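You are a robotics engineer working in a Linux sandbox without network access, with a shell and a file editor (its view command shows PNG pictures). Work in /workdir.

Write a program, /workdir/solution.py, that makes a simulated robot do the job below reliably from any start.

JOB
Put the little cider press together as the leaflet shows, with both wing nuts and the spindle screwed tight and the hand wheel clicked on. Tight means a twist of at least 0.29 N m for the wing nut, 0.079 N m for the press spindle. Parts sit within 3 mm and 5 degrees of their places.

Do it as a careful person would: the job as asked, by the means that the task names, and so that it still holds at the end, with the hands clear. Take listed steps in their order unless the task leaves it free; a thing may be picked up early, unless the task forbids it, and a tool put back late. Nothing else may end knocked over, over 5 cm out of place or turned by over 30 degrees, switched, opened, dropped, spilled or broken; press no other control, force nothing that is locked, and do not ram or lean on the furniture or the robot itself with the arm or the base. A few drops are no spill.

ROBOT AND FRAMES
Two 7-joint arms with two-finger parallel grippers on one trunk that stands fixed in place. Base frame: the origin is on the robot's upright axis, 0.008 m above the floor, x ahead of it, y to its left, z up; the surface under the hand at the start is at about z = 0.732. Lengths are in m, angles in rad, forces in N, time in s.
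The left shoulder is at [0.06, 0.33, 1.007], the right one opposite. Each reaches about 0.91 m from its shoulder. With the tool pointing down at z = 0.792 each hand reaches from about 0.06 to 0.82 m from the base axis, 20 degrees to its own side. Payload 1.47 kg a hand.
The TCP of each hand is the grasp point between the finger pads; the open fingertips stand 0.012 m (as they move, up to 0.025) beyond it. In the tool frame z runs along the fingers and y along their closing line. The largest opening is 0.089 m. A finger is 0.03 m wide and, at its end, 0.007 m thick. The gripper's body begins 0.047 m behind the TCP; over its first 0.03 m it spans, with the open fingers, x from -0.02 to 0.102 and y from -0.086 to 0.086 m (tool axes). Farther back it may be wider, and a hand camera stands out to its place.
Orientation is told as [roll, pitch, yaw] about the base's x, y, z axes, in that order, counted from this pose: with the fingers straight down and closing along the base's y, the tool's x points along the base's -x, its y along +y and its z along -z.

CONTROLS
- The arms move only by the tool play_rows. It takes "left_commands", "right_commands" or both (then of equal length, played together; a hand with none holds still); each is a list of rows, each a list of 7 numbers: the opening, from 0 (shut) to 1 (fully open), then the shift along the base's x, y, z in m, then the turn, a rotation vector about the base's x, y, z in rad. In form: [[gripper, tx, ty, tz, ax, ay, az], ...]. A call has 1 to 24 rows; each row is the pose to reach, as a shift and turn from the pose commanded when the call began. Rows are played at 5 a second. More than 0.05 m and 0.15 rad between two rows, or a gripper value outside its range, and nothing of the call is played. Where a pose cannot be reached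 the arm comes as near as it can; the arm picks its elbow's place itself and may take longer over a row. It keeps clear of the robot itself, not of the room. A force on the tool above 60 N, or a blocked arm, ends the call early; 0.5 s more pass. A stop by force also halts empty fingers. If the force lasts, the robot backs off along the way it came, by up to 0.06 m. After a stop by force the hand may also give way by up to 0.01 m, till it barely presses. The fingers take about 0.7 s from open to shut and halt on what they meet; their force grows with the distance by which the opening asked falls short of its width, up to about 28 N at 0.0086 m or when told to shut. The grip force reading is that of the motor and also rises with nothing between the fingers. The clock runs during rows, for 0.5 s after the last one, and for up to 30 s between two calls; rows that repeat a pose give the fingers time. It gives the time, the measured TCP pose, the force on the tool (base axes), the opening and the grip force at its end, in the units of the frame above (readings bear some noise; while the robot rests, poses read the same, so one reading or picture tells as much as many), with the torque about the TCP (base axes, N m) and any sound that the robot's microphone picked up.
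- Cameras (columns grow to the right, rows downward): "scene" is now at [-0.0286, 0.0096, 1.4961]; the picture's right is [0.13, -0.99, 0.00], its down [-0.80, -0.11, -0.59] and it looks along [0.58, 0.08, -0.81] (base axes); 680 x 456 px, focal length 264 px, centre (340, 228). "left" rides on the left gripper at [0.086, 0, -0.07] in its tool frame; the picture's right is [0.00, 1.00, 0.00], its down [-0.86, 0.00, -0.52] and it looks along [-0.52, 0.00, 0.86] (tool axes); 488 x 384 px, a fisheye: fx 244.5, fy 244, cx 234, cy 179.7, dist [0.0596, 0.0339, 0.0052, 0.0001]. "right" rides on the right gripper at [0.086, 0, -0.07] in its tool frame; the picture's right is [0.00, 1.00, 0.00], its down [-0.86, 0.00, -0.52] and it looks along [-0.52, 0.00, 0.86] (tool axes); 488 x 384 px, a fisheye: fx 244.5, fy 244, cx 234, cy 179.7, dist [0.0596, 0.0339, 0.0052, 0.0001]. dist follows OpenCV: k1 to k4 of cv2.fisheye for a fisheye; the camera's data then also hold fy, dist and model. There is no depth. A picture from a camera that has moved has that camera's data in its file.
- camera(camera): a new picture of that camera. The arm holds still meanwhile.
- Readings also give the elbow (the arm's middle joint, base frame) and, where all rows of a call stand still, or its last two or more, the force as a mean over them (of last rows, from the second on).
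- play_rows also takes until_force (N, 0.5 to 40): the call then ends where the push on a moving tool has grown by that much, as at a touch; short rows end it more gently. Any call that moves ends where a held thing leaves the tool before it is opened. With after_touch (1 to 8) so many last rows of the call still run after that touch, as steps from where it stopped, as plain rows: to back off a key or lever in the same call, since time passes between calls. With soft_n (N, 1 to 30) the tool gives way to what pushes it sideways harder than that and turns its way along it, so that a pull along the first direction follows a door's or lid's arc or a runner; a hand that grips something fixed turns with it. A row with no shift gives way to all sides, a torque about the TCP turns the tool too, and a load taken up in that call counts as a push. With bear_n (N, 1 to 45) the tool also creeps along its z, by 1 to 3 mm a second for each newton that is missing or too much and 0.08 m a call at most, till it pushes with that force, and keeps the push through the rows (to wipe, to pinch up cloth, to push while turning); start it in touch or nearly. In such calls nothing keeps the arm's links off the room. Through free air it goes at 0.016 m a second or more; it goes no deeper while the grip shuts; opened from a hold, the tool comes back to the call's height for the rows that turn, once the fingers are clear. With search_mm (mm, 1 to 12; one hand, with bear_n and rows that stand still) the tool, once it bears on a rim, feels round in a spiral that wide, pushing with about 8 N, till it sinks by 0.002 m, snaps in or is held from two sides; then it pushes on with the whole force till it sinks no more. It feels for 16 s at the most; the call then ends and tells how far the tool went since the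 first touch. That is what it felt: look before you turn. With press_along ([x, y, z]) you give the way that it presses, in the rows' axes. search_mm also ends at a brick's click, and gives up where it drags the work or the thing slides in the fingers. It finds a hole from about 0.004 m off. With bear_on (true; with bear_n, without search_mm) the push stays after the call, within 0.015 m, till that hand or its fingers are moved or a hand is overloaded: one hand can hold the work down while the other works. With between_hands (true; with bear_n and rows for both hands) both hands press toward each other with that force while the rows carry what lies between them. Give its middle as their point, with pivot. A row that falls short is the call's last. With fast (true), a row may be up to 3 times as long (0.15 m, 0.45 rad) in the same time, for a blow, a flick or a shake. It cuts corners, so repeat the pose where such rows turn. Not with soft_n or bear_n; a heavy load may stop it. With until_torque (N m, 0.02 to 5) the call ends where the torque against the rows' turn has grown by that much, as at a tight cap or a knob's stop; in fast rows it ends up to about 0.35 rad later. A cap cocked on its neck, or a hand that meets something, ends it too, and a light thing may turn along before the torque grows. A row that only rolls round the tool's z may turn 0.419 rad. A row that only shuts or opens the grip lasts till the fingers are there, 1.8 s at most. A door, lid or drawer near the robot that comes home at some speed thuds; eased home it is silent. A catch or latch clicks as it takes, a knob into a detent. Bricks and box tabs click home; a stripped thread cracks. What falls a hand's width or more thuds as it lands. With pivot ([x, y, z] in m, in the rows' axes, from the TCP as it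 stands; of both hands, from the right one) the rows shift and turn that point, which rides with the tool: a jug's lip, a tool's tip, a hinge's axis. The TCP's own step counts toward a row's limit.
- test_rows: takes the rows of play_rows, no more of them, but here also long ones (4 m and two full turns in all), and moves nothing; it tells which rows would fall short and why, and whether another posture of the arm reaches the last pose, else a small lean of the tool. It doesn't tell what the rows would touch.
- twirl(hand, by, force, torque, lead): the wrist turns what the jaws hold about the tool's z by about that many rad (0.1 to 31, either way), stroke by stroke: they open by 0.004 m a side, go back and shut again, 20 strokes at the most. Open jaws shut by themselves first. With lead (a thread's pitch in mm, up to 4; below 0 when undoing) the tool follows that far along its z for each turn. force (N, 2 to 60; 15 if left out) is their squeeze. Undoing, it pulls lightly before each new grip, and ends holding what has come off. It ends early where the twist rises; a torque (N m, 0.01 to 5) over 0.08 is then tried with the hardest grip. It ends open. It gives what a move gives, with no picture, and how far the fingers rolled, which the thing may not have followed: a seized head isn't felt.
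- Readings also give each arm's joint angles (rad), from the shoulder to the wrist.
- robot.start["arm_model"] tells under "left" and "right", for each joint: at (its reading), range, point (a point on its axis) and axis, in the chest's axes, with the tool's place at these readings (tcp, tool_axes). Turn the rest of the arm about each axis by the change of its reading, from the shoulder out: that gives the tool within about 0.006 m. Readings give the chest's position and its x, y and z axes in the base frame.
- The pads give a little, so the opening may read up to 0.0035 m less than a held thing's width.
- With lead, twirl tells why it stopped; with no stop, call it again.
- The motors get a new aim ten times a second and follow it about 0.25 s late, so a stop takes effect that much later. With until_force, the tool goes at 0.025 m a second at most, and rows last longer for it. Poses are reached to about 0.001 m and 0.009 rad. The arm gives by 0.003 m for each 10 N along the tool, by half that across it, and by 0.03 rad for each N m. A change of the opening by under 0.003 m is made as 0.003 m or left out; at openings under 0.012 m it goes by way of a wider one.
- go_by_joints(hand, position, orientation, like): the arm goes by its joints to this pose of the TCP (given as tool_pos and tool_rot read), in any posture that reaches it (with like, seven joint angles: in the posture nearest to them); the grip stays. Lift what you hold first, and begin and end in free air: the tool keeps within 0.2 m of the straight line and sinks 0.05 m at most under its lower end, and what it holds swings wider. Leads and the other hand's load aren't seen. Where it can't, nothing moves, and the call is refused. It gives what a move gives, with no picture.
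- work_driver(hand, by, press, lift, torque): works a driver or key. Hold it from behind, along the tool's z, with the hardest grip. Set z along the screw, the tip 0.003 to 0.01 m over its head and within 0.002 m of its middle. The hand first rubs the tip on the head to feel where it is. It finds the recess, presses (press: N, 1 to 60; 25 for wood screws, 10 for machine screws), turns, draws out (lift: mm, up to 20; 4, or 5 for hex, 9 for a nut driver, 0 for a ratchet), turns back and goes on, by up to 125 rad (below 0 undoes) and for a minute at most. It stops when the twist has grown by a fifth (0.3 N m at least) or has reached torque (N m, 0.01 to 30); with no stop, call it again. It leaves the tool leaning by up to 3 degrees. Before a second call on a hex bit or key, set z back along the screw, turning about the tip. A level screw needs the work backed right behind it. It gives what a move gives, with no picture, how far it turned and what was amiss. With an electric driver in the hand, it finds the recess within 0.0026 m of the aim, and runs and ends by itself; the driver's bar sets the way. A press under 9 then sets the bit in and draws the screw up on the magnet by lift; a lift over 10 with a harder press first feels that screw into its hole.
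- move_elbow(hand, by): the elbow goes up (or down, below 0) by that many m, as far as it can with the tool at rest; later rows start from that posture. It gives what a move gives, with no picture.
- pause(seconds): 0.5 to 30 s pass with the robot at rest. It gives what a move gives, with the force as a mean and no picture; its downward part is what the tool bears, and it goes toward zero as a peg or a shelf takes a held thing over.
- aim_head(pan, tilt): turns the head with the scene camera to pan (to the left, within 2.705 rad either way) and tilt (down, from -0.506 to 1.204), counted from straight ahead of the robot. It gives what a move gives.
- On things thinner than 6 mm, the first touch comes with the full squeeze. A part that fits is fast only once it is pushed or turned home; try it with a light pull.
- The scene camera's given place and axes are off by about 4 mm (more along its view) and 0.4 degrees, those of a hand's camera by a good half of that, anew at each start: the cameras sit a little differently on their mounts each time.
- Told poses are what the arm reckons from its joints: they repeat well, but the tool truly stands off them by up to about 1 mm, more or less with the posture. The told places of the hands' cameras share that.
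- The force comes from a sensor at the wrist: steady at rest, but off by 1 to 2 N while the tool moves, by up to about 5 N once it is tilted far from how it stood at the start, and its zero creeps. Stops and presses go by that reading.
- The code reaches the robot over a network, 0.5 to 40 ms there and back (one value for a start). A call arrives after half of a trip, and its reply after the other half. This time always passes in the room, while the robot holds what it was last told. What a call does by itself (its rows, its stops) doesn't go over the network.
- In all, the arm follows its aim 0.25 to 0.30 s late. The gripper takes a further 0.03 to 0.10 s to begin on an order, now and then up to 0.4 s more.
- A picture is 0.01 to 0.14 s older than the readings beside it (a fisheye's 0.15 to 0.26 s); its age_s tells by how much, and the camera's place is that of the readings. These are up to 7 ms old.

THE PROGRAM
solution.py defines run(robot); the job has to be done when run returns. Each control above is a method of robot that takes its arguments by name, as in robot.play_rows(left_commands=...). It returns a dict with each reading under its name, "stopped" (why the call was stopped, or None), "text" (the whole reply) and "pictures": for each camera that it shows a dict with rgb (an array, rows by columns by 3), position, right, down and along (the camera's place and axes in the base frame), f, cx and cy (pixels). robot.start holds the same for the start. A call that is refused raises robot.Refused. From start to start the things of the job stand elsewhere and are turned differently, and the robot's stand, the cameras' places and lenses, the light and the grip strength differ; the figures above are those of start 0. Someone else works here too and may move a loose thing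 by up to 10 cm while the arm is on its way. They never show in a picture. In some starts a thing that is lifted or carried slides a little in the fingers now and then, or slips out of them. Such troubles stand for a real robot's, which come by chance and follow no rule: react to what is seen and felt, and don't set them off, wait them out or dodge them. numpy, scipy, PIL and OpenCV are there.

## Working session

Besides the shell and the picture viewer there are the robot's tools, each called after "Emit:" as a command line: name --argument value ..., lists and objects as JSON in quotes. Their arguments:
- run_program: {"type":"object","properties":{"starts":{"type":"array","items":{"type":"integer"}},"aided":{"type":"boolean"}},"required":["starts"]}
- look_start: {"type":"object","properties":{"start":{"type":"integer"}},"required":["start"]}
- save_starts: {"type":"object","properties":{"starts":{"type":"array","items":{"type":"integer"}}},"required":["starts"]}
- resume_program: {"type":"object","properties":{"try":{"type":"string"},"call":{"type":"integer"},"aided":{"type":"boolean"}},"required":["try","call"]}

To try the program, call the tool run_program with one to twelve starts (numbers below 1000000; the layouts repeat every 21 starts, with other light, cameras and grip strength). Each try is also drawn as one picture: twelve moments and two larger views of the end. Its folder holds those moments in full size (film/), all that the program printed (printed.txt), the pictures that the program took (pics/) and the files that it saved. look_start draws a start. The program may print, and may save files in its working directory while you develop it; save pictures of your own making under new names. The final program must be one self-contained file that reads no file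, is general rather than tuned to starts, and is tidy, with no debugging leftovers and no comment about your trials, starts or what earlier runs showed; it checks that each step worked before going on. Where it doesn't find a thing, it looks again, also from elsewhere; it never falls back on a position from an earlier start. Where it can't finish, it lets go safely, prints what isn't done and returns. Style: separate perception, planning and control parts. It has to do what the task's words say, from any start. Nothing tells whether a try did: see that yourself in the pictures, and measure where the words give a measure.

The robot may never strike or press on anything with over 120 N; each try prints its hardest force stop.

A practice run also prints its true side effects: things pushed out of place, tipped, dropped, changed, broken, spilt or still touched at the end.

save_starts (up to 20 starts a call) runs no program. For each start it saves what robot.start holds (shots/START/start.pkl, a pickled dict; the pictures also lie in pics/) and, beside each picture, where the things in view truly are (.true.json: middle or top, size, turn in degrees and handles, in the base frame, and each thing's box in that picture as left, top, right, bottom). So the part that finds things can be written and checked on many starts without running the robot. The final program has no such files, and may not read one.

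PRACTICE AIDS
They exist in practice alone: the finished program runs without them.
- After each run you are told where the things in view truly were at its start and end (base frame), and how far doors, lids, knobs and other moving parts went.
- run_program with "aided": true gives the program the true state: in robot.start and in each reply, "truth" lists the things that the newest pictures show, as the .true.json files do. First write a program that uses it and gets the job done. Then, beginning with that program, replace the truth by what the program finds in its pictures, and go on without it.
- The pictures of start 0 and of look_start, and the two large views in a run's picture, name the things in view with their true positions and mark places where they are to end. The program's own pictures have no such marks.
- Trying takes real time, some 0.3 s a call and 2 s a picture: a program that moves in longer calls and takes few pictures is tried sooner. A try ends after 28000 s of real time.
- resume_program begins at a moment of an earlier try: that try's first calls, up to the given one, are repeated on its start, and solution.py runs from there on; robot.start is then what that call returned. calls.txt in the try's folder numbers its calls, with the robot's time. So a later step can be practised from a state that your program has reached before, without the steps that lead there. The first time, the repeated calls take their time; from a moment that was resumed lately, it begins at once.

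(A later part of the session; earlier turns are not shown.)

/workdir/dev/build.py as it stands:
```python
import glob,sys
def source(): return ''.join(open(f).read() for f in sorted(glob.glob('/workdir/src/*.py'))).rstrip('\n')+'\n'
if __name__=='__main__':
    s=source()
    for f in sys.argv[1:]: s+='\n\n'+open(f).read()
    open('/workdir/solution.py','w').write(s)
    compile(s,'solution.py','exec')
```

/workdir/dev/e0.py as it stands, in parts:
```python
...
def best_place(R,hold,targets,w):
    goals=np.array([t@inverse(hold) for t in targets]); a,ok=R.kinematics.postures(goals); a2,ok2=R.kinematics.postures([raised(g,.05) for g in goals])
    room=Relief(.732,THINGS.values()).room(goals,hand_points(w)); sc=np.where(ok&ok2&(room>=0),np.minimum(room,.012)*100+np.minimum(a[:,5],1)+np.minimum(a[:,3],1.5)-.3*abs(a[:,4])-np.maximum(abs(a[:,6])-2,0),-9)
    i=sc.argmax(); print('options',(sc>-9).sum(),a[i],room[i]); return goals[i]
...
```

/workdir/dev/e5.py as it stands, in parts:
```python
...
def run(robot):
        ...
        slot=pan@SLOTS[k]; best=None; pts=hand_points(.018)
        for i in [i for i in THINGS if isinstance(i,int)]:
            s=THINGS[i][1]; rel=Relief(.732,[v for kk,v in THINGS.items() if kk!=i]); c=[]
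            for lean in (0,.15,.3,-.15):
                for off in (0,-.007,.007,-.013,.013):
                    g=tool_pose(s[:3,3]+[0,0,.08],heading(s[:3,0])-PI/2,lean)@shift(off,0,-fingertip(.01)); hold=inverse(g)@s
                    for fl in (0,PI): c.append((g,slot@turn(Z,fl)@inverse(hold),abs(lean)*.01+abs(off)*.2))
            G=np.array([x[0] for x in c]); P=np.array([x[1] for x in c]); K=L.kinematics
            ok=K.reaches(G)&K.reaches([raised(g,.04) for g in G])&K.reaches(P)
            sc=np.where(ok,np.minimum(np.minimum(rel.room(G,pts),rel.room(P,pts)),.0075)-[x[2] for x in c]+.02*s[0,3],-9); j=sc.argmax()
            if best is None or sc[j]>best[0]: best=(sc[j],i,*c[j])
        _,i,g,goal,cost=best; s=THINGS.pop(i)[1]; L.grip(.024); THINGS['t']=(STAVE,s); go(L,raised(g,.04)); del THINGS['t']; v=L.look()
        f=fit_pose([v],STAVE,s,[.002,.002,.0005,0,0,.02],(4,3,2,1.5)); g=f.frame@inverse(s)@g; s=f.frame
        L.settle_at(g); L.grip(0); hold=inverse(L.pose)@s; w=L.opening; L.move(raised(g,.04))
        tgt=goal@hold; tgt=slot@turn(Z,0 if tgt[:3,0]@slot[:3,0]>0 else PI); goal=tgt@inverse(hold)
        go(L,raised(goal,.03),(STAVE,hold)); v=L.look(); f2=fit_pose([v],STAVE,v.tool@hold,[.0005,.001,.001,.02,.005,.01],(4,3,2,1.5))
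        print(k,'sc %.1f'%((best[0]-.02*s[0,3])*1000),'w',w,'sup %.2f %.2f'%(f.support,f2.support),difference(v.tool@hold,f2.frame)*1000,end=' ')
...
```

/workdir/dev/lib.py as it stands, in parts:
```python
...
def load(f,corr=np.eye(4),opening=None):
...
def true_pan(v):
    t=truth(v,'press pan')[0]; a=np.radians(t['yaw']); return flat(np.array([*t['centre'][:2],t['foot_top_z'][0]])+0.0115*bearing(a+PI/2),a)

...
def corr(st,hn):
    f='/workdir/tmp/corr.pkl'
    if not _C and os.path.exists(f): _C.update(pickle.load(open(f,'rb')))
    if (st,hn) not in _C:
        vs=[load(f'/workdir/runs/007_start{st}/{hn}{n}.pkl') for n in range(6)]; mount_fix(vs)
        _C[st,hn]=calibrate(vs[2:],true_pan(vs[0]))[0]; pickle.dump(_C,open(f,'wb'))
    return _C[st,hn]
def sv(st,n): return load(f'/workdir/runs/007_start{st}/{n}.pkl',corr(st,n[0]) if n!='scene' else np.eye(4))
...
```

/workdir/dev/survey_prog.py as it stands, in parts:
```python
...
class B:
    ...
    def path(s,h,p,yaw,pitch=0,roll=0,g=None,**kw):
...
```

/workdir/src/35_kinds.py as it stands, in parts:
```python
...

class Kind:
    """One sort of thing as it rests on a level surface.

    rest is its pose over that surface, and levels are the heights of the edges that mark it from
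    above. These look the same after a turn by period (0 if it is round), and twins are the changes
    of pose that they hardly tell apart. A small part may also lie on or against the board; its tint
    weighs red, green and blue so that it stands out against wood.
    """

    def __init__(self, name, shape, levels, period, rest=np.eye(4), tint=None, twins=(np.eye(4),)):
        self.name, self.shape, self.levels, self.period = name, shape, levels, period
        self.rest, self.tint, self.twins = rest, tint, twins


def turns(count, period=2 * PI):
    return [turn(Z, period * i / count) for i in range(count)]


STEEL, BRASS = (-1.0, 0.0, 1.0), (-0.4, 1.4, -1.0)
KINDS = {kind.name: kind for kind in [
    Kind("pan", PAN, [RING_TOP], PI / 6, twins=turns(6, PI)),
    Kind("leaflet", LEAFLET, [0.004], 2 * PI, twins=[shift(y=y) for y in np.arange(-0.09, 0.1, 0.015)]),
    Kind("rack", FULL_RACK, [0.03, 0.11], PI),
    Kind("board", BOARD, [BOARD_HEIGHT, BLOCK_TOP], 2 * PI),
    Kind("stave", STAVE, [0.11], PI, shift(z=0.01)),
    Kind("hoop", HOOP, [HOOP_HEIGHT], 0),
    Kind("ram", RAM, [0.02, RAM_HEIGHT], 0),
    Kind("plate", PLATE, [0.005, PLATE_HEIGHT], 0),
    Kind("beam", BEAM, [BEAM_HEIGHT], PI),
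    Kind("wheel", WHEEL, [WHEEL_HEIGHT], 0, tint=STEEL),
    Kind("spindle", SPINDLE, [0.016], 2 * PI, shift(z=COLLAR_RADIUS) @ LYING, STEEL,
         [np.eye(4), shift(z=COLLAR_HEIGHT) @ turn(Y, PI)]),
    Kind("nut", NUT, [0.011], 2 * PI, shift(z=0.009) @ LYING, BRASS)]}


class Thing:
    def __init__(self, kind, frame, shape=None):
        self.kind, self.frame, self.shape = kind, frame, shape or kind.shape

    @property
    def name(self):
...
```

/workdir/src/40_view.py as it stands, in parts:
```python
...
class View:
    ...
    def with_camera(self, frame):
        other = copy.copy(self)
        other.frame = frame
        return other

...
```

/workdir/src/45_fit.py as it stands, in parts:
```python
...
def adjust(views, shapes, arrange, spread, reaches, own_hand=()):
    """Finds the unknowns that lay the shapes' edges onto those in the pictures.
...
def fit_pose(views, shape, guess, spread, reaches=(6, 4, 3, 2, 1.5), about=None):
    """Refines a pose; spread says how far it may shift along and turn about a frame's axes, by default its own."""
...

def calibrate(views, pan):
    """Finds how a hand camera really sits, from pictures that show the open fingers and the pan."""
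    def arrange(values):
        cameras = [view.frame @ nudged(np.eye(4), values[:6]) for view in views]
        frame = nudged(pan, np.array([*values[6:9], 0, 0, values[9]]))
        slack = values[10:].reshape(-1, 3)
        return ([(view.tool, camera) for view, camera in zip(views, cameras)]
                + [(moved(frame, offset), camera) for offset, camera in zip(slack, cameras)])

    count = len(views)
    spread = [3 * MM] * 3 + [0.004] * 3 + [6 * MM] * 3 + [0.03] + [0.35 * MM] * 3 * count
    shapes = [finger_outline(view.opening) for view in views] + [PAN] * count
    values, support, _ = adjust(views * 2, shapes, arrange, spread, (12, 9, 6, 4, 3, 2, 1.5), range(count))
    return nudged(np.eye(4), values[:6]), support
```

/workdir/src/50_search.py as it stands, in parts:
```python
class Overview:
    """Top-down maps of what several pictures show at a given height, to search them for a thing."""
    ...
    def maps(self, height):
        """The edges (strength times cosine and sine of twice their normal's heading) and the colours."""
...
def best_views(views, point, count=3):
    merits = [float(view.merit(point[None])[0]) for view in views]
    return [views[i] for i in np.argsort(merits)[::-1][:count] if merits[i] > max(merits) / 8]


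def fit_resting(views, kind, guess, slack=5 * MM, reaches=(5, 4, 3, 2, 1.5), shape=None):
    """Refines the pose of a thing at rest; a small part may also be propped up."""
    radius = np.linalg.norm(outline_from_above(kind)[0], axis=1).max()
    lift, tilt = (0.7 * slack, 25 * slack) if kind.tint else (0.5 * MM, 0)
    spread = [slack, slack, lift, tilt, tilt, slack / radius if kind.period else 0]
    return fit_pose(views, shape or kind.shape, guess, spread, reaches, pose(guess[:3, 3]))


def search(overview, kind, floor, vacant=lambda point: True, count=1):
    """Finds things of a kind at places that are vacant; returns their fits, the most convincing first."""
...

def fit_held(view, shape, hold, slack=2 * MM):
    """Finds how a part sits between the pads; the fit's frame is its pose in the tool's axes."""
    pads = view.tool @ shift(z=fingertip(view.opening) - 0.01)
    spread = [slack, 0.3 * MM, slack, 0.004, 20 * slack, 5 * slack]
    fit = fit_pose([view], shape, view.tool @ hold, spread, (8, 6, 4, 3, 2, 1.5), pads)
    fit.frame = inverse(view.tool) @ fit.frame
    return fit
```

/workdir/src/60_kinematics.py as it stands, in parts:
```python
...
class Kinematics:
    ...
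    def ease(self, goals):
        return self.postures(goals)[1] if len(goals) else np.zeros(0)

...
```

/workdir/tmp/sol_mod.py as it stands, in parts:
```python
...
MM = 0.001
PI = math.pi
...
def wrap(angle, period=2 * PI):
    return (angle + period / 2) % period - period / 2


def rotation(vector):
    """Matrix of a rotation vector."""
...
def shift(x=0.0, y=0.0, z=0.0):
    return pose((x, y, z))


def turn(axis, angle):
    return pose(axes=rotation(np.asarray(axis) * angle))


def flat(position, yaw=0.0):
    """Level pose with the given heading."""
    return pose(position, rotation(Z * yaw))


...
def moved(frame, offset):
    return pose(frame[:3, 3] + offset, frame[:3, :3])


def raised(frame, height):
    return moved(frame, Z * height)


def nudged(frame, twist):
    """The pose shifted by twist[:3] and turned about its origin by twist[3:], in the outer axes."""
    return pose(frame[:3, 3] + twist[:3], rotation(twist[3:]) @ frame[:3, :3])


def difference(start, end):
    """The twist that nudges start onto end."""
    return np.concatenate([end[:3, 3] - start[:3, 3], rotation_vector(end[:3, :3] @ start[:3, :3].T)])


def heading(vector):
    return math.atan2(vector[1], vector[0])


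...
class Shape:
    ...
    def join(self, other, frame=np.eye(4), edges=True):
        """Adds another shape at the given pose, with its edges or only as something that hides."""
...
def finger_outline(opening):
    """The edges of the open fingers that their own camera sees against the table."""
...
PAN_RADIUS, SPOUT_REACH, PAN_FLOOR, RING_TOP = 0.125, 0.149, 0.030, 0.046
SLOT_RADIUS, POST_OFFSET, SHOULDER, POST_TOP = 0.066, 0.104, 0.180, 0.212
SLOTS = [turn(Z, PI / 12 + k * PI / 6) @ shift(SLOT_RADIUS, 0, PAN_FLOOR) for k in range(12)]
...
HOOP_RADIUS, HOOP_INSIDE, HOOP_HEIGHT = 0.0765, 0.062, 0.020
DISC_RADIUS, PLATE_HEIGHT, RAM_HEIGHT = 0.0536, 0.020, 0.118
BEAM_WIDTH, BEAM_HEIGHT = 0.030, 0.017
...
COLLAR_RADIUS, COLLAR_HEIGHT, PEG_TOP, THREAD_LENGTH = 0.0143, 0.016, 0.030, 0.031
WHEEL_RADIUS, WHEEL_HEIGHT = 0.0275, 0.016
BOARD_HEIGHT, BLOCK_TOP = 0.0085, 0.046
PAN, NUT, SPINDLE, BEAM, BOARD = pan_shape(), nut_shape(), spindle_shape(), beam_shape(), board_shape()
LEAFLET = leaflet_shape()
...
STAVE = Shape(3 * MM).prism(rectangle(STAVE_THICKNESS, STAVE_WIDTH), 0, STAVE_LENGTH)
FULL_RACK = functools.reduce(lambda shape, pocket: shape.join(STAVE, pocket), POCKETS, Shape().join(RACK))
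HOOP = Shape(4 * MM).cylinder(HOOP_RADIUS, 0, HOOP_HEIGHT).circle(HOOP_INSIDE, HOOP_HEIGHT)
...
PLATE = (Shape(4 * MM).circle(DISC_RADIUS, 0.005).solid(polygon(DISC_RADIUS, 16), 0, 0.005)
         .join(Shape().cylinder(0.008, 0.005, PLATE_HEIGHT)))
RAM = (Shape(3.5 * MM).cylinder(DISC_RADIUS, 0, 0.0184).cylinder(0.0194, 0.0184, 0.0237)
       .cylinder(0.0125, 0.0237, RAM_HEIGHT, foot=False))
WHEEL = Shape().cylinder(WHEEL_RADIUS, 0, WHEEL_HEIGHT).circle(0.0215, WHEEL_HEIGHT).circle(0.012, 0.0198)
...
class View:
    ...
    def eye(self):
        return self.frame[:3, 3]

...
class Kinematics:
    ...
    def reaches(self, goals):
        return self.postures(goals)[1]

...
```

View /workdir/start0/pics/000_scene.png

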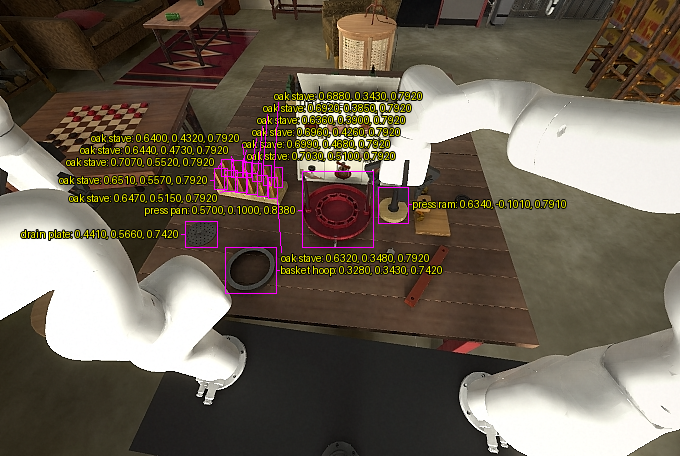

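```bash
cd /workdir && python3 - <<'E'
import re
s=open('dev/e0.py').read()
s=s.replace("np.where(ok&ok2&(room>=0)","np.where((ok>0)&(ok2>0)&(room>=0)")
open('dev/e0.py','w').write(s)
s=open('dev/e5.py').read()
s=s.replace("ok=K.reaches(G)&K.reaches([raised(g,.04) for g in G])&K.reaches(P)","ok=(K.ease(G)>0)&(K.ease([raised(g,.04) for g in G])>0)&(K.ease(P)>0)")
open('dev/e5.py','w').write(s)
E
python3 dev/build.py dev/dbg.py dev/e0.py dev/e4.py; ls runs; ls runs/015* runs/016* runs/017* | head -80; tail -30 runs/015_start0/printed.txt; tail -30 runs/016_start0/printed.txt
```

```text
002_start1
003_start0
004_start0
005_start0
006_start0
007_start0
007_start1
007_start10
007_start11
007_start2
007_start3
007_start4
007_start5
007_start6
007_start7
007_start8
007_start9
008_start0
009_start0
010_start0
011_start0
012_start0
013_start0
014_start0
015_start0
016_start0
017_start0
runs/015_start0:
calls.txt
film
film.png
pics
printed.txt
solution.py
v0003r.pkl
v0015r.pkl
v0022r.pkl

runs/016_start0:
calls.txt
film
film.png
pics
printed.txt
solution.py
v0003r.pkl
v0015r.pkl
v0024r.pkl

runs/017_start0:
calls.txt
film
film.png
pics
printed.txt
solution.py
v0012l.pkl
v0015l.pkl
v0036l.pkl
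v0040l.pkl
v0050l.pkl
v0061l.pkl
v0070l.pkl
v0078l.pkl
spindle [430.21 -92.72 746.11] x [267. 964.  -1.] z [ 962. -266.  -58.] sup 0.45 n 167
#11 gripped p [437.6 -95.4 758.1] F [ 0.3  0.2 -0.1] T [-0.05  0.04  0.01] w 28.8 gf 27.7
options 3 [ 1.08  0.8   0.    1.49 -1.64  1.57  2.3 ] 0.018000000000000002
exp [581.23 101.32 979.78] x [430. 903.  -3.] z [   8.   -1. 1000.] 
fit [580.13 101.13 979.94] x [430. 903.   1.] z [ -26.   11. 1000.] sup 0.58 n 122
#18 down p [570.1 105.3 946.4] F [-1.3  1.3 -0.2] T [ 0.36 -0.12 -0.03] w 28.8 gf 27.8
-20.7303495367267
Traceback (most recent call last):
  File "solution.py", line 844, in run
    go(R,tool_pose(s[:3,3]+[0,0,.08],-2.0)); v=R.look(); f=fit_pose([v],SPINDLE,aligned(s,Z),[.001,.001,.006,.05,.05,0]); show('spindle',f)
    ~~^^^^^^^^^^^^^^^^^^^^^^^^^^^^^^^^^^^^^
  File "solution.py", line 814, in go
    a.play(plan_route(a.kinematics,Relief(.732,THINGS.values()),a.pose,a.roll,goal,pts))
           ~~~~~~~~~~^^^^^^^^^^^^^^^^^^^^^^^^^^^^^^^^^^^^^^^^^^^^^^^^^^^^^^^^^^^^^^^^^^
  File "solution.py", line 683, in plan_route
    raise Trouble("no free way leads there")
<run_path>.Trouble: no free way leads there
spindle [430.37 -92.42 746.21] x [266. 964.  -2.] z [ 961. -265.  -72.] sup 0.49 n 170
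#11 gripped p [438.3 -94.4 757.9] F [-1.  0.  0.] T [-0.04 -0.08  0.  ] w 28.8 gf 28.4
options 3 [ 1.09  0.82  0.    1.48 -1.66  1.59  2.31] 0.018000000000000002
exp [581.28 100.83 979.64] x [426. 905.   1.] z [   3.   -3. 1000.] 
fit [581.25 100.65 979.27] x [426. 904.  11.] z [ -19.   -3. 1000.] sup 0.59 n 119
#20 down p [569.5 106.3 947.1] F [-1.7  1.3 -4.7] T [ 0.15 -0.12  0.01] w 28.5 gf 27.9
-20.208707049638953
Traceback (most recent call last):
  File "solution.py", line 844, in run
    go(R,tool_pose(s[:3,3]+[0,0,.06],-2.0)); v=R.look(); f=fit_pose([v],SPINDLE,aligned(s,Z),[.001,.001,.006,.05,.05,0]); show('spindle',f)
    ~~^^^^^^^^^^^^^^^^^^^^^^^^^^^^^^^^^^^^^
  File "solution.py", line 814, in go
    a.play(plan_route(a.kinematics,Relief(.732,THINGS.values()),a.pose,a.roll,goal,pts))
           ~~~~~~~~~~^^^^^^^^^^^^^^^^^^^^^^^^^^^^^^^^^^^^^^^^^^^^^^^^^^^^^^^^^^^^^^^^^^
  File "solution.py", line 683, in plan_route
    raise Trouble("no free way leads there")
<run_path>.Trouble: no free way leads there
```

```bash
cd /workdir && tail -20 runs/017_start0/printed.txt | cut -c1-250; cat runs/017_start0/calls.txt | head -30 | cut -c1-200; cat dev/survey_prog.py
```

```text
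#7 drag p [465.8 103.  795.9] F [15.3  1.5  0.8] T [ 0.06 -0.37 -0.01] w 0.0 gf 22.9
pan [506.38 105.85 731.38] x [  82. -997.    0.] z [   0.    0. 1000.] sup 0.76 n 1275
#25 gripped p [441.  566.  764.5] F [-0.4 -0.1 -0.5] T [-0.04  0.   -0.01] w 15.9 gf 28.0
plate dz 0.6 dxy [0.42 0.45] F [-0.5  0.  -0.1]
0 sc 4.6 w 0.0099 sup 0.54 0.75 [-0.27 -0.33  0.25  4.07 -3.54  1.09]  dz 0.6 dxy [-0.48 -0.28] F [-0.9 -0.4 -0.4]
11 sc 4.6 w 0.0099 sup 0.47 0.50 [-0.15 -0.06 -0.05  2.34 -0.11 -0.29]  dz 0.9 dxy [ 0.48 -0.18] F [-0.2 -0.5  0.9]
Traceback (most recent call last):
  File "solution.py", line 867, in run
    go(L,raised(goal,.03),(STAVE,hold)); v=L.look(); f2=fit_pose([v],STAVE,v.tool@hold,[.0005,.001,.001,.02,.005,.01],(4,3,2,1.5))
    ~~^^^^^^^^^^^^^^^^^^^^^^^^^^^^^^^^^
  File "solution.py", line 814, in go
    a.play(plan_route(a.kinematics,Relief(.732,THINGS.values()),a.pose,a.roll,goal,pts))
           ~~~~~~~~~~^^^^^^^^^^^^^^^^^^^^^^^^^^^^^^^^^^^^^^^^^^^^^^^^^^^^^^^^^^^^^^^^^^
  File "solution.py", line 683, in plan_route
    raise Trouble("no free way leads there")
<run_path>.Trouble: no free way leads there
1 5.4 s play_rows
2 7.4 s play_rows
3 9.3 s play_rows
4 14.7 s play_rows
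5 15.6 s play_rows
6 17.3 s play_rows
7 20.1 s play_rows
8 20.8 s play_rows
9 22.6 s play_rows
10 24.1 s play_rows
11 25.1 s play_rows
12 25.1 s camera
13 28.3 s play_rows
14 29.2 s play_rows
15 29.2 s camera
16 31.0 s play_rows
17 32.4 s play_rows
18 37.8 s play_rows
19 38.7 s play_rows
20 39.5 s play_rows
21 40.4 s play_rows
22 41.3 s play_rows
23 42.3 s play_rows
24 43.2 s play_rows
25 44.9 s play_rows
26 46.0 s play_rows
27 51.3 s play_rows
28 52.4 s play_rows
29 53.4 s play_rows
30 54.3 s play_rows
import json, pickle, time
import numpy as np, cv2
from scipy.spatial.transform import Rotation as Rot
R0=np.diag([-1.,1,-1])
def rpy(r=0,p=0,y=0): return Rot.from_euler('xyz',[r,p,y]).as_matrix()@R0
def to_rpy(R): return Rot.from_matrix(R@R0).as_euler('xyz')
class B:
    def __init__(s,robot):
        s.r=robot; s.last=dict(robot.start); s.grip={'left':1.,'right':1.}; s.n=0
    def up(s,res):
        s.last.update(res); return res
    def pose(s,h):
        return np.array(s.last[h+'_tool_pos']), rpy(*s.last[h+'_tool_rot'])
    def move(s,h,p=None,R=None,g=None,step=0.04,rstep=0.13,**kw):
        p0,Ra=s.pose(h)
        p=p0 if p is None else np.array(p,float); R=Ra if R is None else R
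        if g is not None: s.grip[h]=g
        d=p-p0; w=Rot.from_matrix(R@Ra.T).as_rotvec()
        n=max(1,int(np.ceil(max(np.linalg.norm(d)/step,np.linalg.norm(w)/rstep))))
        done=0
        while done<n:
            k=min(24,n-done)
            rows=[[s.grip[h],*(d*i/n),*(w*i/n)] for i in range(1,k+1)]
            res=s.up(s.r.play_rows(**{h+'_commands':[[float(x) for x in r] for r in rows]},**kw))
            done+=k
            if res['stopped']: print('stopped',res['stopped']); break
        return res
    def shot(s,c,name):
        res=s.up(s.r.camera(camera=c)); p=res['pictures'][c]
        d=dict(p); d['truth']=res.get('truth'); d['read']={k:v for k,v in s.last.items() if k not in('pictures','truth')}
        pickle.dump(d,open(name+'.pkl','wb'))
        return res
    def cam_at(s,h,target,dist,pitch=0,yaw=0):
        R=rpy(0,pitch,yaw); al=R@np.array([-.516,0,.8566]); c=np.array(target)-al*dist
        return s.move(h,c-R@np.array([.086,0,-.07]),R)
    def path(s,h,p,yaw,pitch=0,roll=0,g=None,**kw):
        "interpolates the angles as given, from the remembered ones"
        if not hasattr(s,'ang'): s.ang={'left':np.zeros(3),'right':np.zeros(3)}
        if g is not None: s.grip[h]=g
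        p0,Ra=s.pose(h); a0=s.ang[h]; a1=np.array([roll,pitch,yaw],float); p=np.array(p,float)
        n=max(1,int(np.ceil(max(np.linalg.norm(p-p0)/.04,np.linalg.norm(a1-a0)/.13))))
        for k in range(0,n,20):
            pa,Ra=s.pose(h); rows=[]
            for i in range(k+1,min(n,k+20)+1):
                t=i/n; rows.append([s.grip[h],*(p0+(p-p0)*t-pa),*Rot.from_matrix(rpy(*(a0+(a1-a0)*t))@Ra.T).as_rotvec()])
            res=s.up(s.r.play_rows(**{h+'_commands':[[float(x) for x in r] for r in rows]},**kw)); s.note(res)
        s.ang[h]=a1
        return res
    def note(s,r):
        for l in r['text'].split('\n'):
            k=l.split(':')[0]
            if k not in r and 'joints allow' not in l: print('   !',l)
    def say(s,h,tag=''):
        r=s.last; print(tag,'t',r['time'],'p',r[h+'_tool_pos'],'r',r[h+'_tool_rot'],'F',r[h+'_wrist_force'],'T',r[h+'_torque'],'w',r[h+'_grip_width'],'gf',r[h+'_grip_force'])
    def hold(s,h,g=None,n=4):
        if g is not None: s.grip[h]=g
        res=s.up(s.r.play_rows(**{h+'_commands':[[float(s.grip[h]),0,0,0,0,0,0]]*n})); s.note(res); return res
def run(robot):
    b=B(robot); L,Rr='left','right'; pi=np.pi
    b.path(Rr,[0.33,-0.5,1.08],-1.5); b.path(Rr,[0.3,-0.55,1.05],-pi)
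    b.path(L,[0.33,0.62,1.08],-1.5);  b.path(L,[0.3,0.62,1.05],-pi+.5)
    b.hold(L,n=1); b.shot('scene','scene')
    for i,(p,yaw,pitch) in enumerate([([0.45,-0.36,1.02],-pi,.54),([0.68,-0.33,1.02],-pi,.54),([0.64,-0.1,1.02],-pi+.3,.54),([0.42,-0.08,1.02],-pi+.3,.54),([0.5,0.03,1.02],-pi+.6,.3),([0.5,0.0,1.02],-1.0,.1)]):
        b.path(Rr,p,yaw,pitch); b.hold(Rr,n=1); b.shot(Rr,'r%d'%i)
    b.path(Rr,[0.3,-0.4,1.05],-pi)
    for i,(p,yaw,pitch) in enumerate([([0.45,0.5,1.02],-pi,.54),([0.66,0.36,1.02],-pi,.54),([0.45,0.25,1.02],-pi,.54),([0.55,0.1,1.02],-pi-.5,.4),([0.5,0.1,1.02],-5.6,0.0),([0.5,0.15,1.02],-1.6,0.0)]):
        b.path(L,p,yaw,pitch); b.hold(L,n=1); b.shot(L,'l%d'%i)
```

```bash
cd /workdir && python3 - <<'E'
import pickle,numpy as np,sys
sys.path.insert(0,'dev')
from lib import *
F=pickle.load(open('tmp/found.pkl','rb'))
for st,r in enumerate(F):
    print(st,' '.join('%s(%d,%d,%d)'%(k[:3],f[0,3]*1000,f[1,3]*1000,(f[2,3]-r['pan'][0][2,3])*1000) for k,v in r.items() for f in v))
for st in range(20):
    s=pickle.load(open(f'shots/{st}/start.pkl','rb')); print(st,s['left_tool_pos'],s['left_tool_rot'],s['right_tool_pos'],s['right_tool_rot'])
E
```

```text
0 pan(581,100,0) lea(757,79,0) rac(670,450,0) boa(662,-207,1) hoo(327,344,0) ram(634,-101,1) pla(440,567,1) bea(382,-214,1) whe(713,-365,0) spi(431,-92,16) nut(744,-231,9) nut(607,-209,18)
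1 pan(618,7,0) lea(805,16,0) rac(702,312,0) boa(725,-321,0) hoo(540,261,0) ram(633,-190,0) pla(491,431,0) bea(443,-252,0) whe(634,-346,9) spi(704,-468,14) nut(768,-174,8) nut(765,-235,8)
2 pan(638,9,0) lea(684,-586,0) rac(707,301,0) boa(757,-303,0) hoo(501,237,0) ram(673,-188,0) pla(455,429,0) bea(513,-328,0) whe(873,-245,0) spi(684,-441,14) nut(816,-430,8) nut(694,-333,17)
3 pan(642,-20,0) lea(267,-307,0) rac(701,260,0) boa(748,-337,0) hoo(535,203,0) ram(727,-226,0) pla(501,400,0) bea(528,-261,0) whe(911,-313,0) spi(671,-439,15) nut(567,-412,8) nut(611,-361,7)
4 pan(650,69,0) lea(211,348,0) rac(691,377,0) boa(779,-281,1) hoo(494,360,0) ram(621,-157,1) pla(402,537,0) bea(477,-199,1) whe(805,-372,2) spi(653,-372,16) nut(726,-313,18) nut(810,-173,10)
5 pan(663,20,0) lea(235,135,0) rac(695,332,0) boa(777,-274,1) hoo(391,194,1) ram(715,-175,0) pla(359,417,0) bea(477,-215,1) whe(906,-284,0) spi(713,-420,16) nut(629,-273,9) nut(642,-337,10)
6 pan(588,91,0) lea(800,64,0) rac(747,355,0) boa(669,-256,0) hoo(497,341,0) ram(595,-128,0) pla(625,574,0) bea(453,-213,0) whe(690,-439,0) spi(728,-91,15) nut(593,-390,8) nut(728,-261,8)
7 pan(612,141,0) lea(595,-458,0) rac(696,423,0) boa(711,-178,1) hoo(497,401,0) ram(633,-59,0) pla(522,624,1) bea(431,-207,1) whe(534,-374,0) spi(635,-245,21) nut(793,-206,9) nut(773,-83,9)
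8 pan(497,-36,0) lea(787,-50,0) rac(720,234,0) boa(680,-356,1) hoo(526,204,0) ram(609,-243,0) pla(434,395,0) bea(484,-310,0) whe(769,-461,0) spi(561,-365,14) nut(431,-350,9) nut(579,-465,7)
9 pan(618,49,0) lea(202,-240,0) rac(699,372,0) boa(697,-286,0) hoo(469,291,0) ram(644,-147,0) pla(361,474,0) bea(485,-263,0) whe(634,-291,9) spi(774,-431,15) nut(789,-125,9) nut(834,-258,9)
10 pan(596,88,0) lea(988,367,0) rac(696,371,0) boa(635,-227,0) hoo(531,324,0) ram(378,-192,0) pla(543,519,0) bea(649,-374,0) whe(539,-240,9) spi(406,-8,14) nut(692,-171,8) nut(618,-102,8)
11 pan(683,51,0) lea(267,-285,0) rac(695,373,0) boa(744,-276,0) hoo(491,288,0) ram(676,-171,0) pla(477,489,0) bea(580,-271,0) whe(782,-124,-1) spi(820,-353,16) nut(630,-418,9) nut(522,-137,9)
0 [0.291, 0.6575, 1.0534] [0.0, 0.0, 0.0] [0.4578, -0.0697, 1.0154] [0.0, 0.0, 0.0]
1 [0.3338, 0.622, 1.0299] [0.0, 0.0, 0.002] [0.3767, -0.1067, 1.1103] [0.0, 0.0, 0.0]
2 [0.3365, 0.6193, 1.0839] [0.0, 0.0, 0.0] [0.4341, -0.1606, 1.0575] [0.0, 0.0, 0.0]
3 [0.3467, 0.6097, 1.112] [0.002, 0.0, 0.0] [0.3722, -0.1214, 1.0787] [0.0, 0.0, 0.0]
4 [0.3123, 0.6408, 1.1077] [-0.001, 0.0, 0.004] [0.447, -0.1173, 1.0505] [0.001, 0.0, -0.002]
5 [0.3232, 0.632, 1.0061] [0.0, 0.0, 0.0] [0.4299, -0.1722, 1.0161] [-0.001, 0.0, 0.0]
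6 [0.3208, 0.634, 1.0486] [0.0, 0.0, -0.002] [0.4414, -0.1391, 1.0174] [0.0, 0.0, 0.0]
7 [0.4968, 0.3985, 1.0399] [0.0, 0.0, 0.0] [0.3884, -0.0479, 1.0496] [0.0, 0.0, 0.0]
8 [0.4538, 0.6635, 1.0551] [0.0, 0.0, 0.0] [0.3556, -0.164, 1.1173] [0.0, 0.0, 0.0]
9 [0.3146, 0.6389, 1.0891] [0.0, 0.0, 0.0] [0.3815, -0.089, 1.0576] [0.0, 0.0, 0.0]
10 [0.4582, 0.3291, 1.0477] [0.0, 0.0, 0.0] [0.4448, -0.1284, 1.0549] [0.0, 0.0, 0.0]
11 [0.3067, 0.6459, 1.0794] [0.0, -0.002, -0.002] [0.3729, -0.1199, 1.0732] [0.0, 0.0, -0.002]
12 [0.3057, 0.6462, 1.0615] [0.0, 0.0, 0.0] [0.3829, -0.0842, 1.0766] [0.0, 0.0, -0.002]
13 [0.3142, 0.639, 1.0228] [-0.002, 0.0, 0.0] [0.4385, -0.146, 1.0387] [0.002, 0.0, 0.0]
14 [0.3264, 0.6291, 1.0972] [0.0, 0.0, 0.0] [0.4381, -0.1507, 1.0202] [0.002, -0.002, -0.002]
15 [0.3308, 0.6252, 1.0342] [0.0, 0.0, 0.0] [0.4673, -0.162, 1.0614] [0.0, 0.0, 0.0]
16 [0.3446, 0.3101, 1.1063] [-0.002, 0.0, 0.002] [0.3826, -0.083, 1.0931] [0.002, 0.0, -0.002]
17 [0.3391, 0.6172, 1.0832] [0.0, 0.0, 0.0] [0.3693, -0.1309, 1.0807] [0.0, 0.0, -0.002]
18 [0.2736, 0.6692, 1.0873] [0.004, -0.002, -0.004] [0.4622, -0.0268, 1.0441] [0.0, 0.0, 0.0]
19 [0.3451, 0.6118, 1.0741] [0.001, -0.002, 0.001] [0.4461, -0.1242, 1.0144] [0.0, 0.0, 0.0]
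```

```bash
cd /workdir && cat > tmp/t2.py <<'E'
import sys; sys.path.insert(0,'/workdir/dev')
from lib import *
ims=[]
for st in (3,5,11):
    for n in ('scene','r2','l1'):
        v=sv(st,n); im=v.d['rgb'][:,:,::-1]
        if n=='scene': im=im[20:300,170:526]
        ims.append(cv2.resize(im,(420,330)))
cv2.imwrite('tmp/a.png',np.vstack([np.hstack(ims[i:i+3]) for i in (0,3,6)]))
E
python3 tmp/t2.py
```

```text
(no output)
```

View /workdir/tmp/a.png

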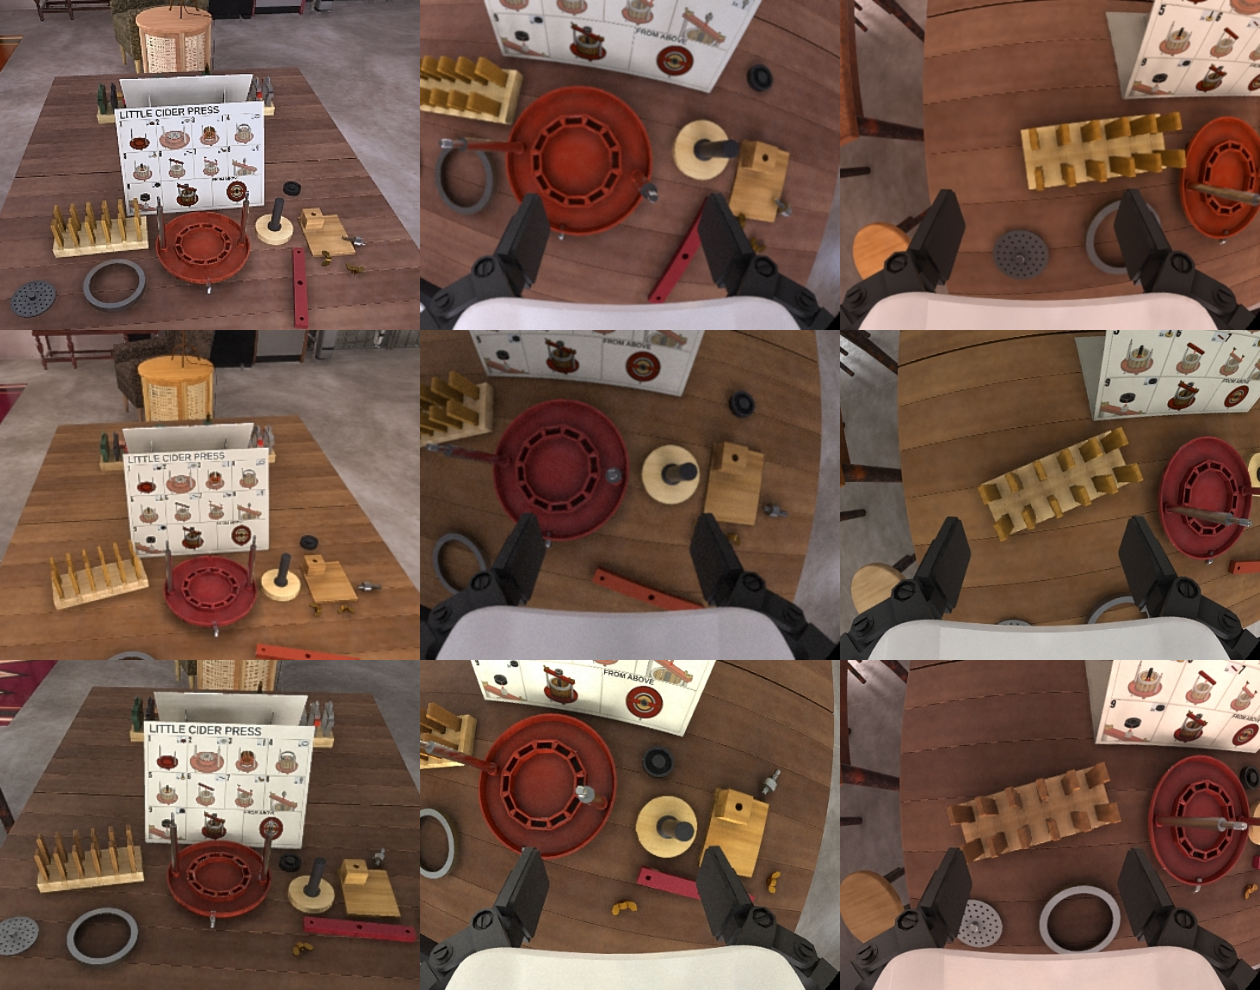

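```bash
cd /workdir && cp -r src tmp/src_ctx1 && python3 - <<'E'
import re
def sub(f,a,b):
    s=open(f).read(); assert s.count(a)==1,(f,a,s.count(a)); open(f,'w').write(s.replace(a,b))
# kinds
open('src/35_kinds.py','w').write('''class Kind:
    """One sort of thing as it rests on a level surface.

    rest is its pose over that surface, and levels are the heights of the edges that mark it from
    above. These look the same after a turn by period (0 if it is round), and twins are the changes
    of pose that they hardly tell apart. A small part may also lie on or against the board; its tint
    weighs red, green and blue so that it stands out against wood.
    """

    def __init__(self, name, shape, levels, period, rest=np.eye(4), tint=None, twins=(np.eye(4),)):
        self.name, self.shape, self.levels, self.period = name, shape, levels, period
        self.rest, self.tint, self.twins = rest, tint, twins


def turns(count, period=2 * PI):
    return [turn(Z, period * i / count) for i in range(count)]


LYING = turn(Y, PI / 2) @ turn(Z, PI / 2)
STEEL, BRASS = (-1.0, 0.0, 1.0), (-0.4, 1.4, -1.0)
KINDS = {kind.name: kind for kind in [
    Kind("pan", PAN, [RING_TOP], PI / 6, twins=turns(6, PI)),
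    Kind("leaflet", LEAFLET, [0.004], 2 * PI),
    Kind("rack", FULL_RACK, [0.03, 0.11], PI),
    Kind("board", BOARD, [BOARD_HEIGHT, BLOCK_TOP], 2 * PI),
    Kind("stave", STAVE, [0.11], PI, shift(z=0.01)),
    Kind("hoop", HOOP, [HOOP_HEIGHT], 0),
    Kind("ram", RAM, [0.02, RAM_HEIGHT], 0),
    Kind("plate", PLATE, [0.005, PLATE_HEIGHT], 0),
    Kind("beam", BEAM, [BEAM_HEIGHT], PI),
    Kind("wheel", WHEEL, [WHEEL_HEIGHT], 0, tint=STEEL),
    Kind("spindle", SPINDLE, [0.016], 2 * PI, shift(z=COLLAR_RADIUS) @ LYING, STEEL,
         [np.eye(4), shift(z=COLLAR_HEIGHT) @ turn(Y, PI)]),
    Kind("nut", NUT, [0.011], 2 * PI, shift(z=0.009) @ LYING, BRASS)]}


class Thing:
    """A thing at a pose; it is doubtful while it may have moved since it was last seen."""

    def __init__(self, kind, frame, shape=None):
        self.kind, self.frame, self.shape = kind, frame, shape or kind.shape
        self.doubtful = False

    @property
    def name(self):
        return self.kind.name

    @property
    def position(self):
        return self.frame[:3, 3]


class Seat:
    """Where a part is set onto the pan, how deep it goes in, and in how many turns about its axis it may."""

    def __init__(self, name, frame, depth, count):
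        self.name, self.frame, self.depth = name, frame, depth
        self.frames = [frame @ around for around in turns(count)]


BEAM_TOP = SHOULDER + BEAM_HEIGHT
PLATE_SEAT = Seat("plate", shift(z=PAN_FLOOR), 0.016, 8)
STAVE_SEATS = [Seat("stave", SLOTS[k], 0.016, 2) for k in (0, 11, 5, 6, 1, 10, 4, 7, 2, 9, 3, 8)]
HOOP_SEAT = Seat("hoop", shift(z=0.114), 0.016, 12)
RAM_SEAT = Seat("ram", shift(z=0.05), 0.085, 12)
BEAM_SEAT = Seat("beam", shift(z=SHOULDER), 0.032, 2)
NUT_SEATS = [Seat("nut", shift(x, 0, POST_TOP - 0.007), 0.007, 24) for x in (-POST_OFFSET, POST_OFFSET)]
SPINDLE_SEAT = Seat("spindle", shift(z=BEAM_TOP + 0.011), 0.02, 24)
WHEEL_SEAT = Seat("wheel", shift(z=BEAM_TOP + COLLAR_HEIGHT), 0.014, 12)


''')
# calibration with or without the pan
s=open('src/45_fit.py').read()
s=s[:s.index('def calibrate')]+'''def calibrate(views, pan=None):
    """Finds how a hand camera really sits, from pictures of the open fingers and, if given, of the pan."""
    def arrange(values):
        cameras = [view.frame @ nudged(np.eye(4), values[:6]) for view in views]
        places = [(view.tool, camera) for view, camera in zip(views, cameras)]
        if pan is not None:
            frame = nudged(pan, np.array([*values[6:9], 0, 0, values[9]]))
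            places += [(moved(frame, slack), camera) for slack, camera in zip(values[10:].reshape(-1, 3), cameras)]
        return places

    spread, shapes = [3 * MM] * 3 + [0.004] * 3, [finger_outline(view.opening) for view in views]
    if pan is not None:
        spread += [6 * MM] * 3 + [0.03] + [0.35 * MM] * 3 * len(views)
        shapes += [PAN] * len(views)
    values, support, _ = adjust(views * 2, shapes, arrange, spread, (12, 9, 6, 4, 3, 2, 1.5), range(len(views)))
    return nudged(np.eye(4), values[:6]), support


'''
open('src/45_fit.py','w').write(s)
sub('src/50_search.py','''def fit_held(''','''def find_pan(overview):
    """Finds the bare pan, and with it the height of the table."""
    kind = KINDS["pan"]
    floor = max((0.726, 0.734, 0.742, 0.75, 0.758), key=lambda height: overview.spots(kind, height)[0][0])
    guess = search(overview, kind, floor)[0].frame
    return fit_pose(best_views(overview.views, guess[:3, 3], 4), PAN, guess, [3 * MM, 3 * MM, 5 * MM, 0, 0, 0.02])


def find_leaflet(overview, floor):
    """Finds the leaflet by its lower edge, where white paper rises from the darker table."""
    blue, half = overview.maps(round(floor + 0.004, 4))[1][..., 2], round(0.26 / overview.cell)
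    cells = (np.indices((2 * half + 1, 2 * half + 1)).transpose(1, 2, 0) - half) * overview.cell
    spots = []
    for yaw in np.arange(-0.5, 0.51, 0.025):
        ahead, aside = np.moveaxis(cells @ rotation(Z * yaw)[:2, :2], 2, 0)
        paper = (ahead > 0) & (ahead < 0.012) & (np.abs(aside) < 0.21)
        table = (np.abs(ahead) < 0.012) & (np.abs(aside) < 0.25) & ~paper
        scores = cv2.filter2D(blue, -1, paper / paper.sum() - table / table.sum())
        peak = np.array(np.unravel_index(scores.argmax(), scores.shape))
        spots.append((scores.max(), flat((*(overview.corner + peak * overview.cell), floor), yaw)))
    return max(spots, key=lambda spot: spot[0])[1]


def fit_held(''')
E
cat > tmp/t3.py <<'E'
import sys; sys.path.insert(0,'/workdir/dev')
from lib import *
from multiprocessing import Pool
def one(st):
    cv2.setNumThreads(1); vs=[]; out=''
    for hn,ns in (('r',range(4)),('l',range(3))):
        raw=[load(f'/workdir/runs/007_start{st}/{hn}{n}.pkl') for n in ns]
        c,s=calibrate(raw); d=difference(corr(st,hn),c); out+=' %s %.2f %s'%(hn,s,(d*1000).round(1))
        vs+=[v.with_camera(v.frame@c) for v in raw]
    t=time.time(); o=Overview(vs,(.18,-.62),(1.0,.8),.002); p=find_pan(o); tp=true_pan(vs[0]); t1=time.time()-t
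    d=difference(tp,p.frame); d[5]=wrap(d[5],PI); l=find_leaflet(o,p.frame[2,3]); 
    f=fit_resting(best_views(vs,l[:3,3],4),KINDS['leaflet'],l,.008)
    return '%d %s pan %s %.2f lea %s %.2f | %s %.2f t %.1f %.1f'%(st,out,(d*1000).round(1)[[0,1,2,5]],p.support,(l[:2,3]*1000).round(),heading(l[:3,0]),(f.frame[:2,3]*1000).round(),f.support,t1,time.time()-t)
with Pool(2) as p:
    for r in p.map(one,range(12)): print(r)
E
python3 tmp/t3.py
```

```text
0  r 0.79 [ 0.4  0.3 -0.1  3.4 -3.6  1. ] l 0.75 [ 0.5 -0.3  0.  -1.5 -2.5  0.2] pan [ 0.3  0.9 -0.9 -9.9] 0.64 lea [758.  82.] 0.05 | [758.  79.] 0.65 t 3.5 4.0
1  r 0.84 [ 0.1  0.1  0.   1.7 -1.6  0.4] l 0.83 [-0.1  0.2 -0.1  3.2 -0.3 -1.9] pan [-0.6 -0.4 -0.5 -3.9] 0.76 lea [806.  16.] 0.05 | [806.  17.] 0.86 t 3.6 4.1
2  r 0.82 [ 0.1 -0.1  0.1  0.9  0.9  0.8] l 0.79 [ 0.3  0.5 -0.2  4.6  0.7  0.7] pan [-0.1  0.7  0.2 -5.3] 0.78 lea [ 216. -302.] 0.05 | [ 211. -302.] 0.66 t 3.7 4.2
3  r 0.82 [ 0.2 -0.1  0.1 -1.1 -2.   0.2] l 0.88 [-0.4  0.2  0.   1.3  2.  -2. ] pan [-0.3  0.2  0.1 -8.6] 0.67 lea [ 212. -286.] 0.03 | [ 213. -286.] 0.58 t 3.6 4.2
4  r 0.89 [ 0.4  0.2 -0.   2.9 -3.2  1.2] l 0.86 [ 0.1 -0.   0.2 -0.7 -1.  -1.2] pan [-0.3  1.  -0.1  4.1] 0.59 lea [814. 100.] 0.05 | [814. 103.] 0.66 t 3.7 4.2
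5  r 0.81 [ 0.5 -0.1  0.2  0.8 -4.2 -0. ] l 0.84 [ 0.3  0.3 -0.2  4.4 -1.8 -0.9] pan [ 0.3  1.1 -0.6  0.5] 0.68 lea [844.  56.] 0.15 | [844.  54.] 0.77 t 3.6 4.2
6  r 0.73 [-0.  -0.2  0.3 -2.3  0.8 -0. ] l 0.88 [ 0.1  0.   0.  -1.1  1.   0.1] pan [-0.8 -0.6 -0.4 -1.6] 0.73 lea [800.  62.] -0.07 | [800.  64.] 0.88 t 3.6 4.2
7  r 0.81 [-0.3 -0.1  0.2 -1.7  1.8 -1.4] l 0.85 [-0.5 -0.2  0.1 -2.5  4.4 -1.9] pan [-0.9 -0.1 -1.1 10.1] 0.67 lea [800. 150.] 0.05 | [799. 152.] 0.79 t 3.3 3.9
8  r 0.78 [ 0.  -0.3  0.2 -1.4 -0.9 -0.9] l 0.81 [-0.2 -0.   0.1  1.   1.3 -1.7] pan [-0.3 -0.2 -0.2  6.7] 0.71 lea [788. -50.] -0.05 | [787. -50.] 0.96 t 3.6 4.2
9  r 0.72 [-0.3  0.5 -0.3  4.4  2.  -0.4] l 0.88 [-0.  -0.2  0.1 -0.7 -1.1 -0.7] pan [ 0.7  0.1 -0.2  6. ] 0.66 lea [ 206. -290.] 0.03 | [ 205. -287.] 0.34 t 3.6 4.2
10  r 0.86 [ 0.5  0.2 -0.   0.6 -3.6  1.6] l 0.76 [ 0.4 -0.1  0.  -0.6 -3.3 -0.5] pan [-0.4  0.7  0.3 -5.3] 0.77 lea [756.  -8.] 0.05 | [755.  -8.] 0.86 t 3.7 4.3
11  r 0.79 [-0.1  0.1  0.1 -0.   0.2 -1.7] l 0.83 [ 0.5  0.3 -0.2  5.1 -3.7  0.3] pan [ 0.1 -0.1 -0.1  6.4] 0.72 lea [836.  54.] 0.05 | [835.  54.] 0.80 t 3.7 4.2
```

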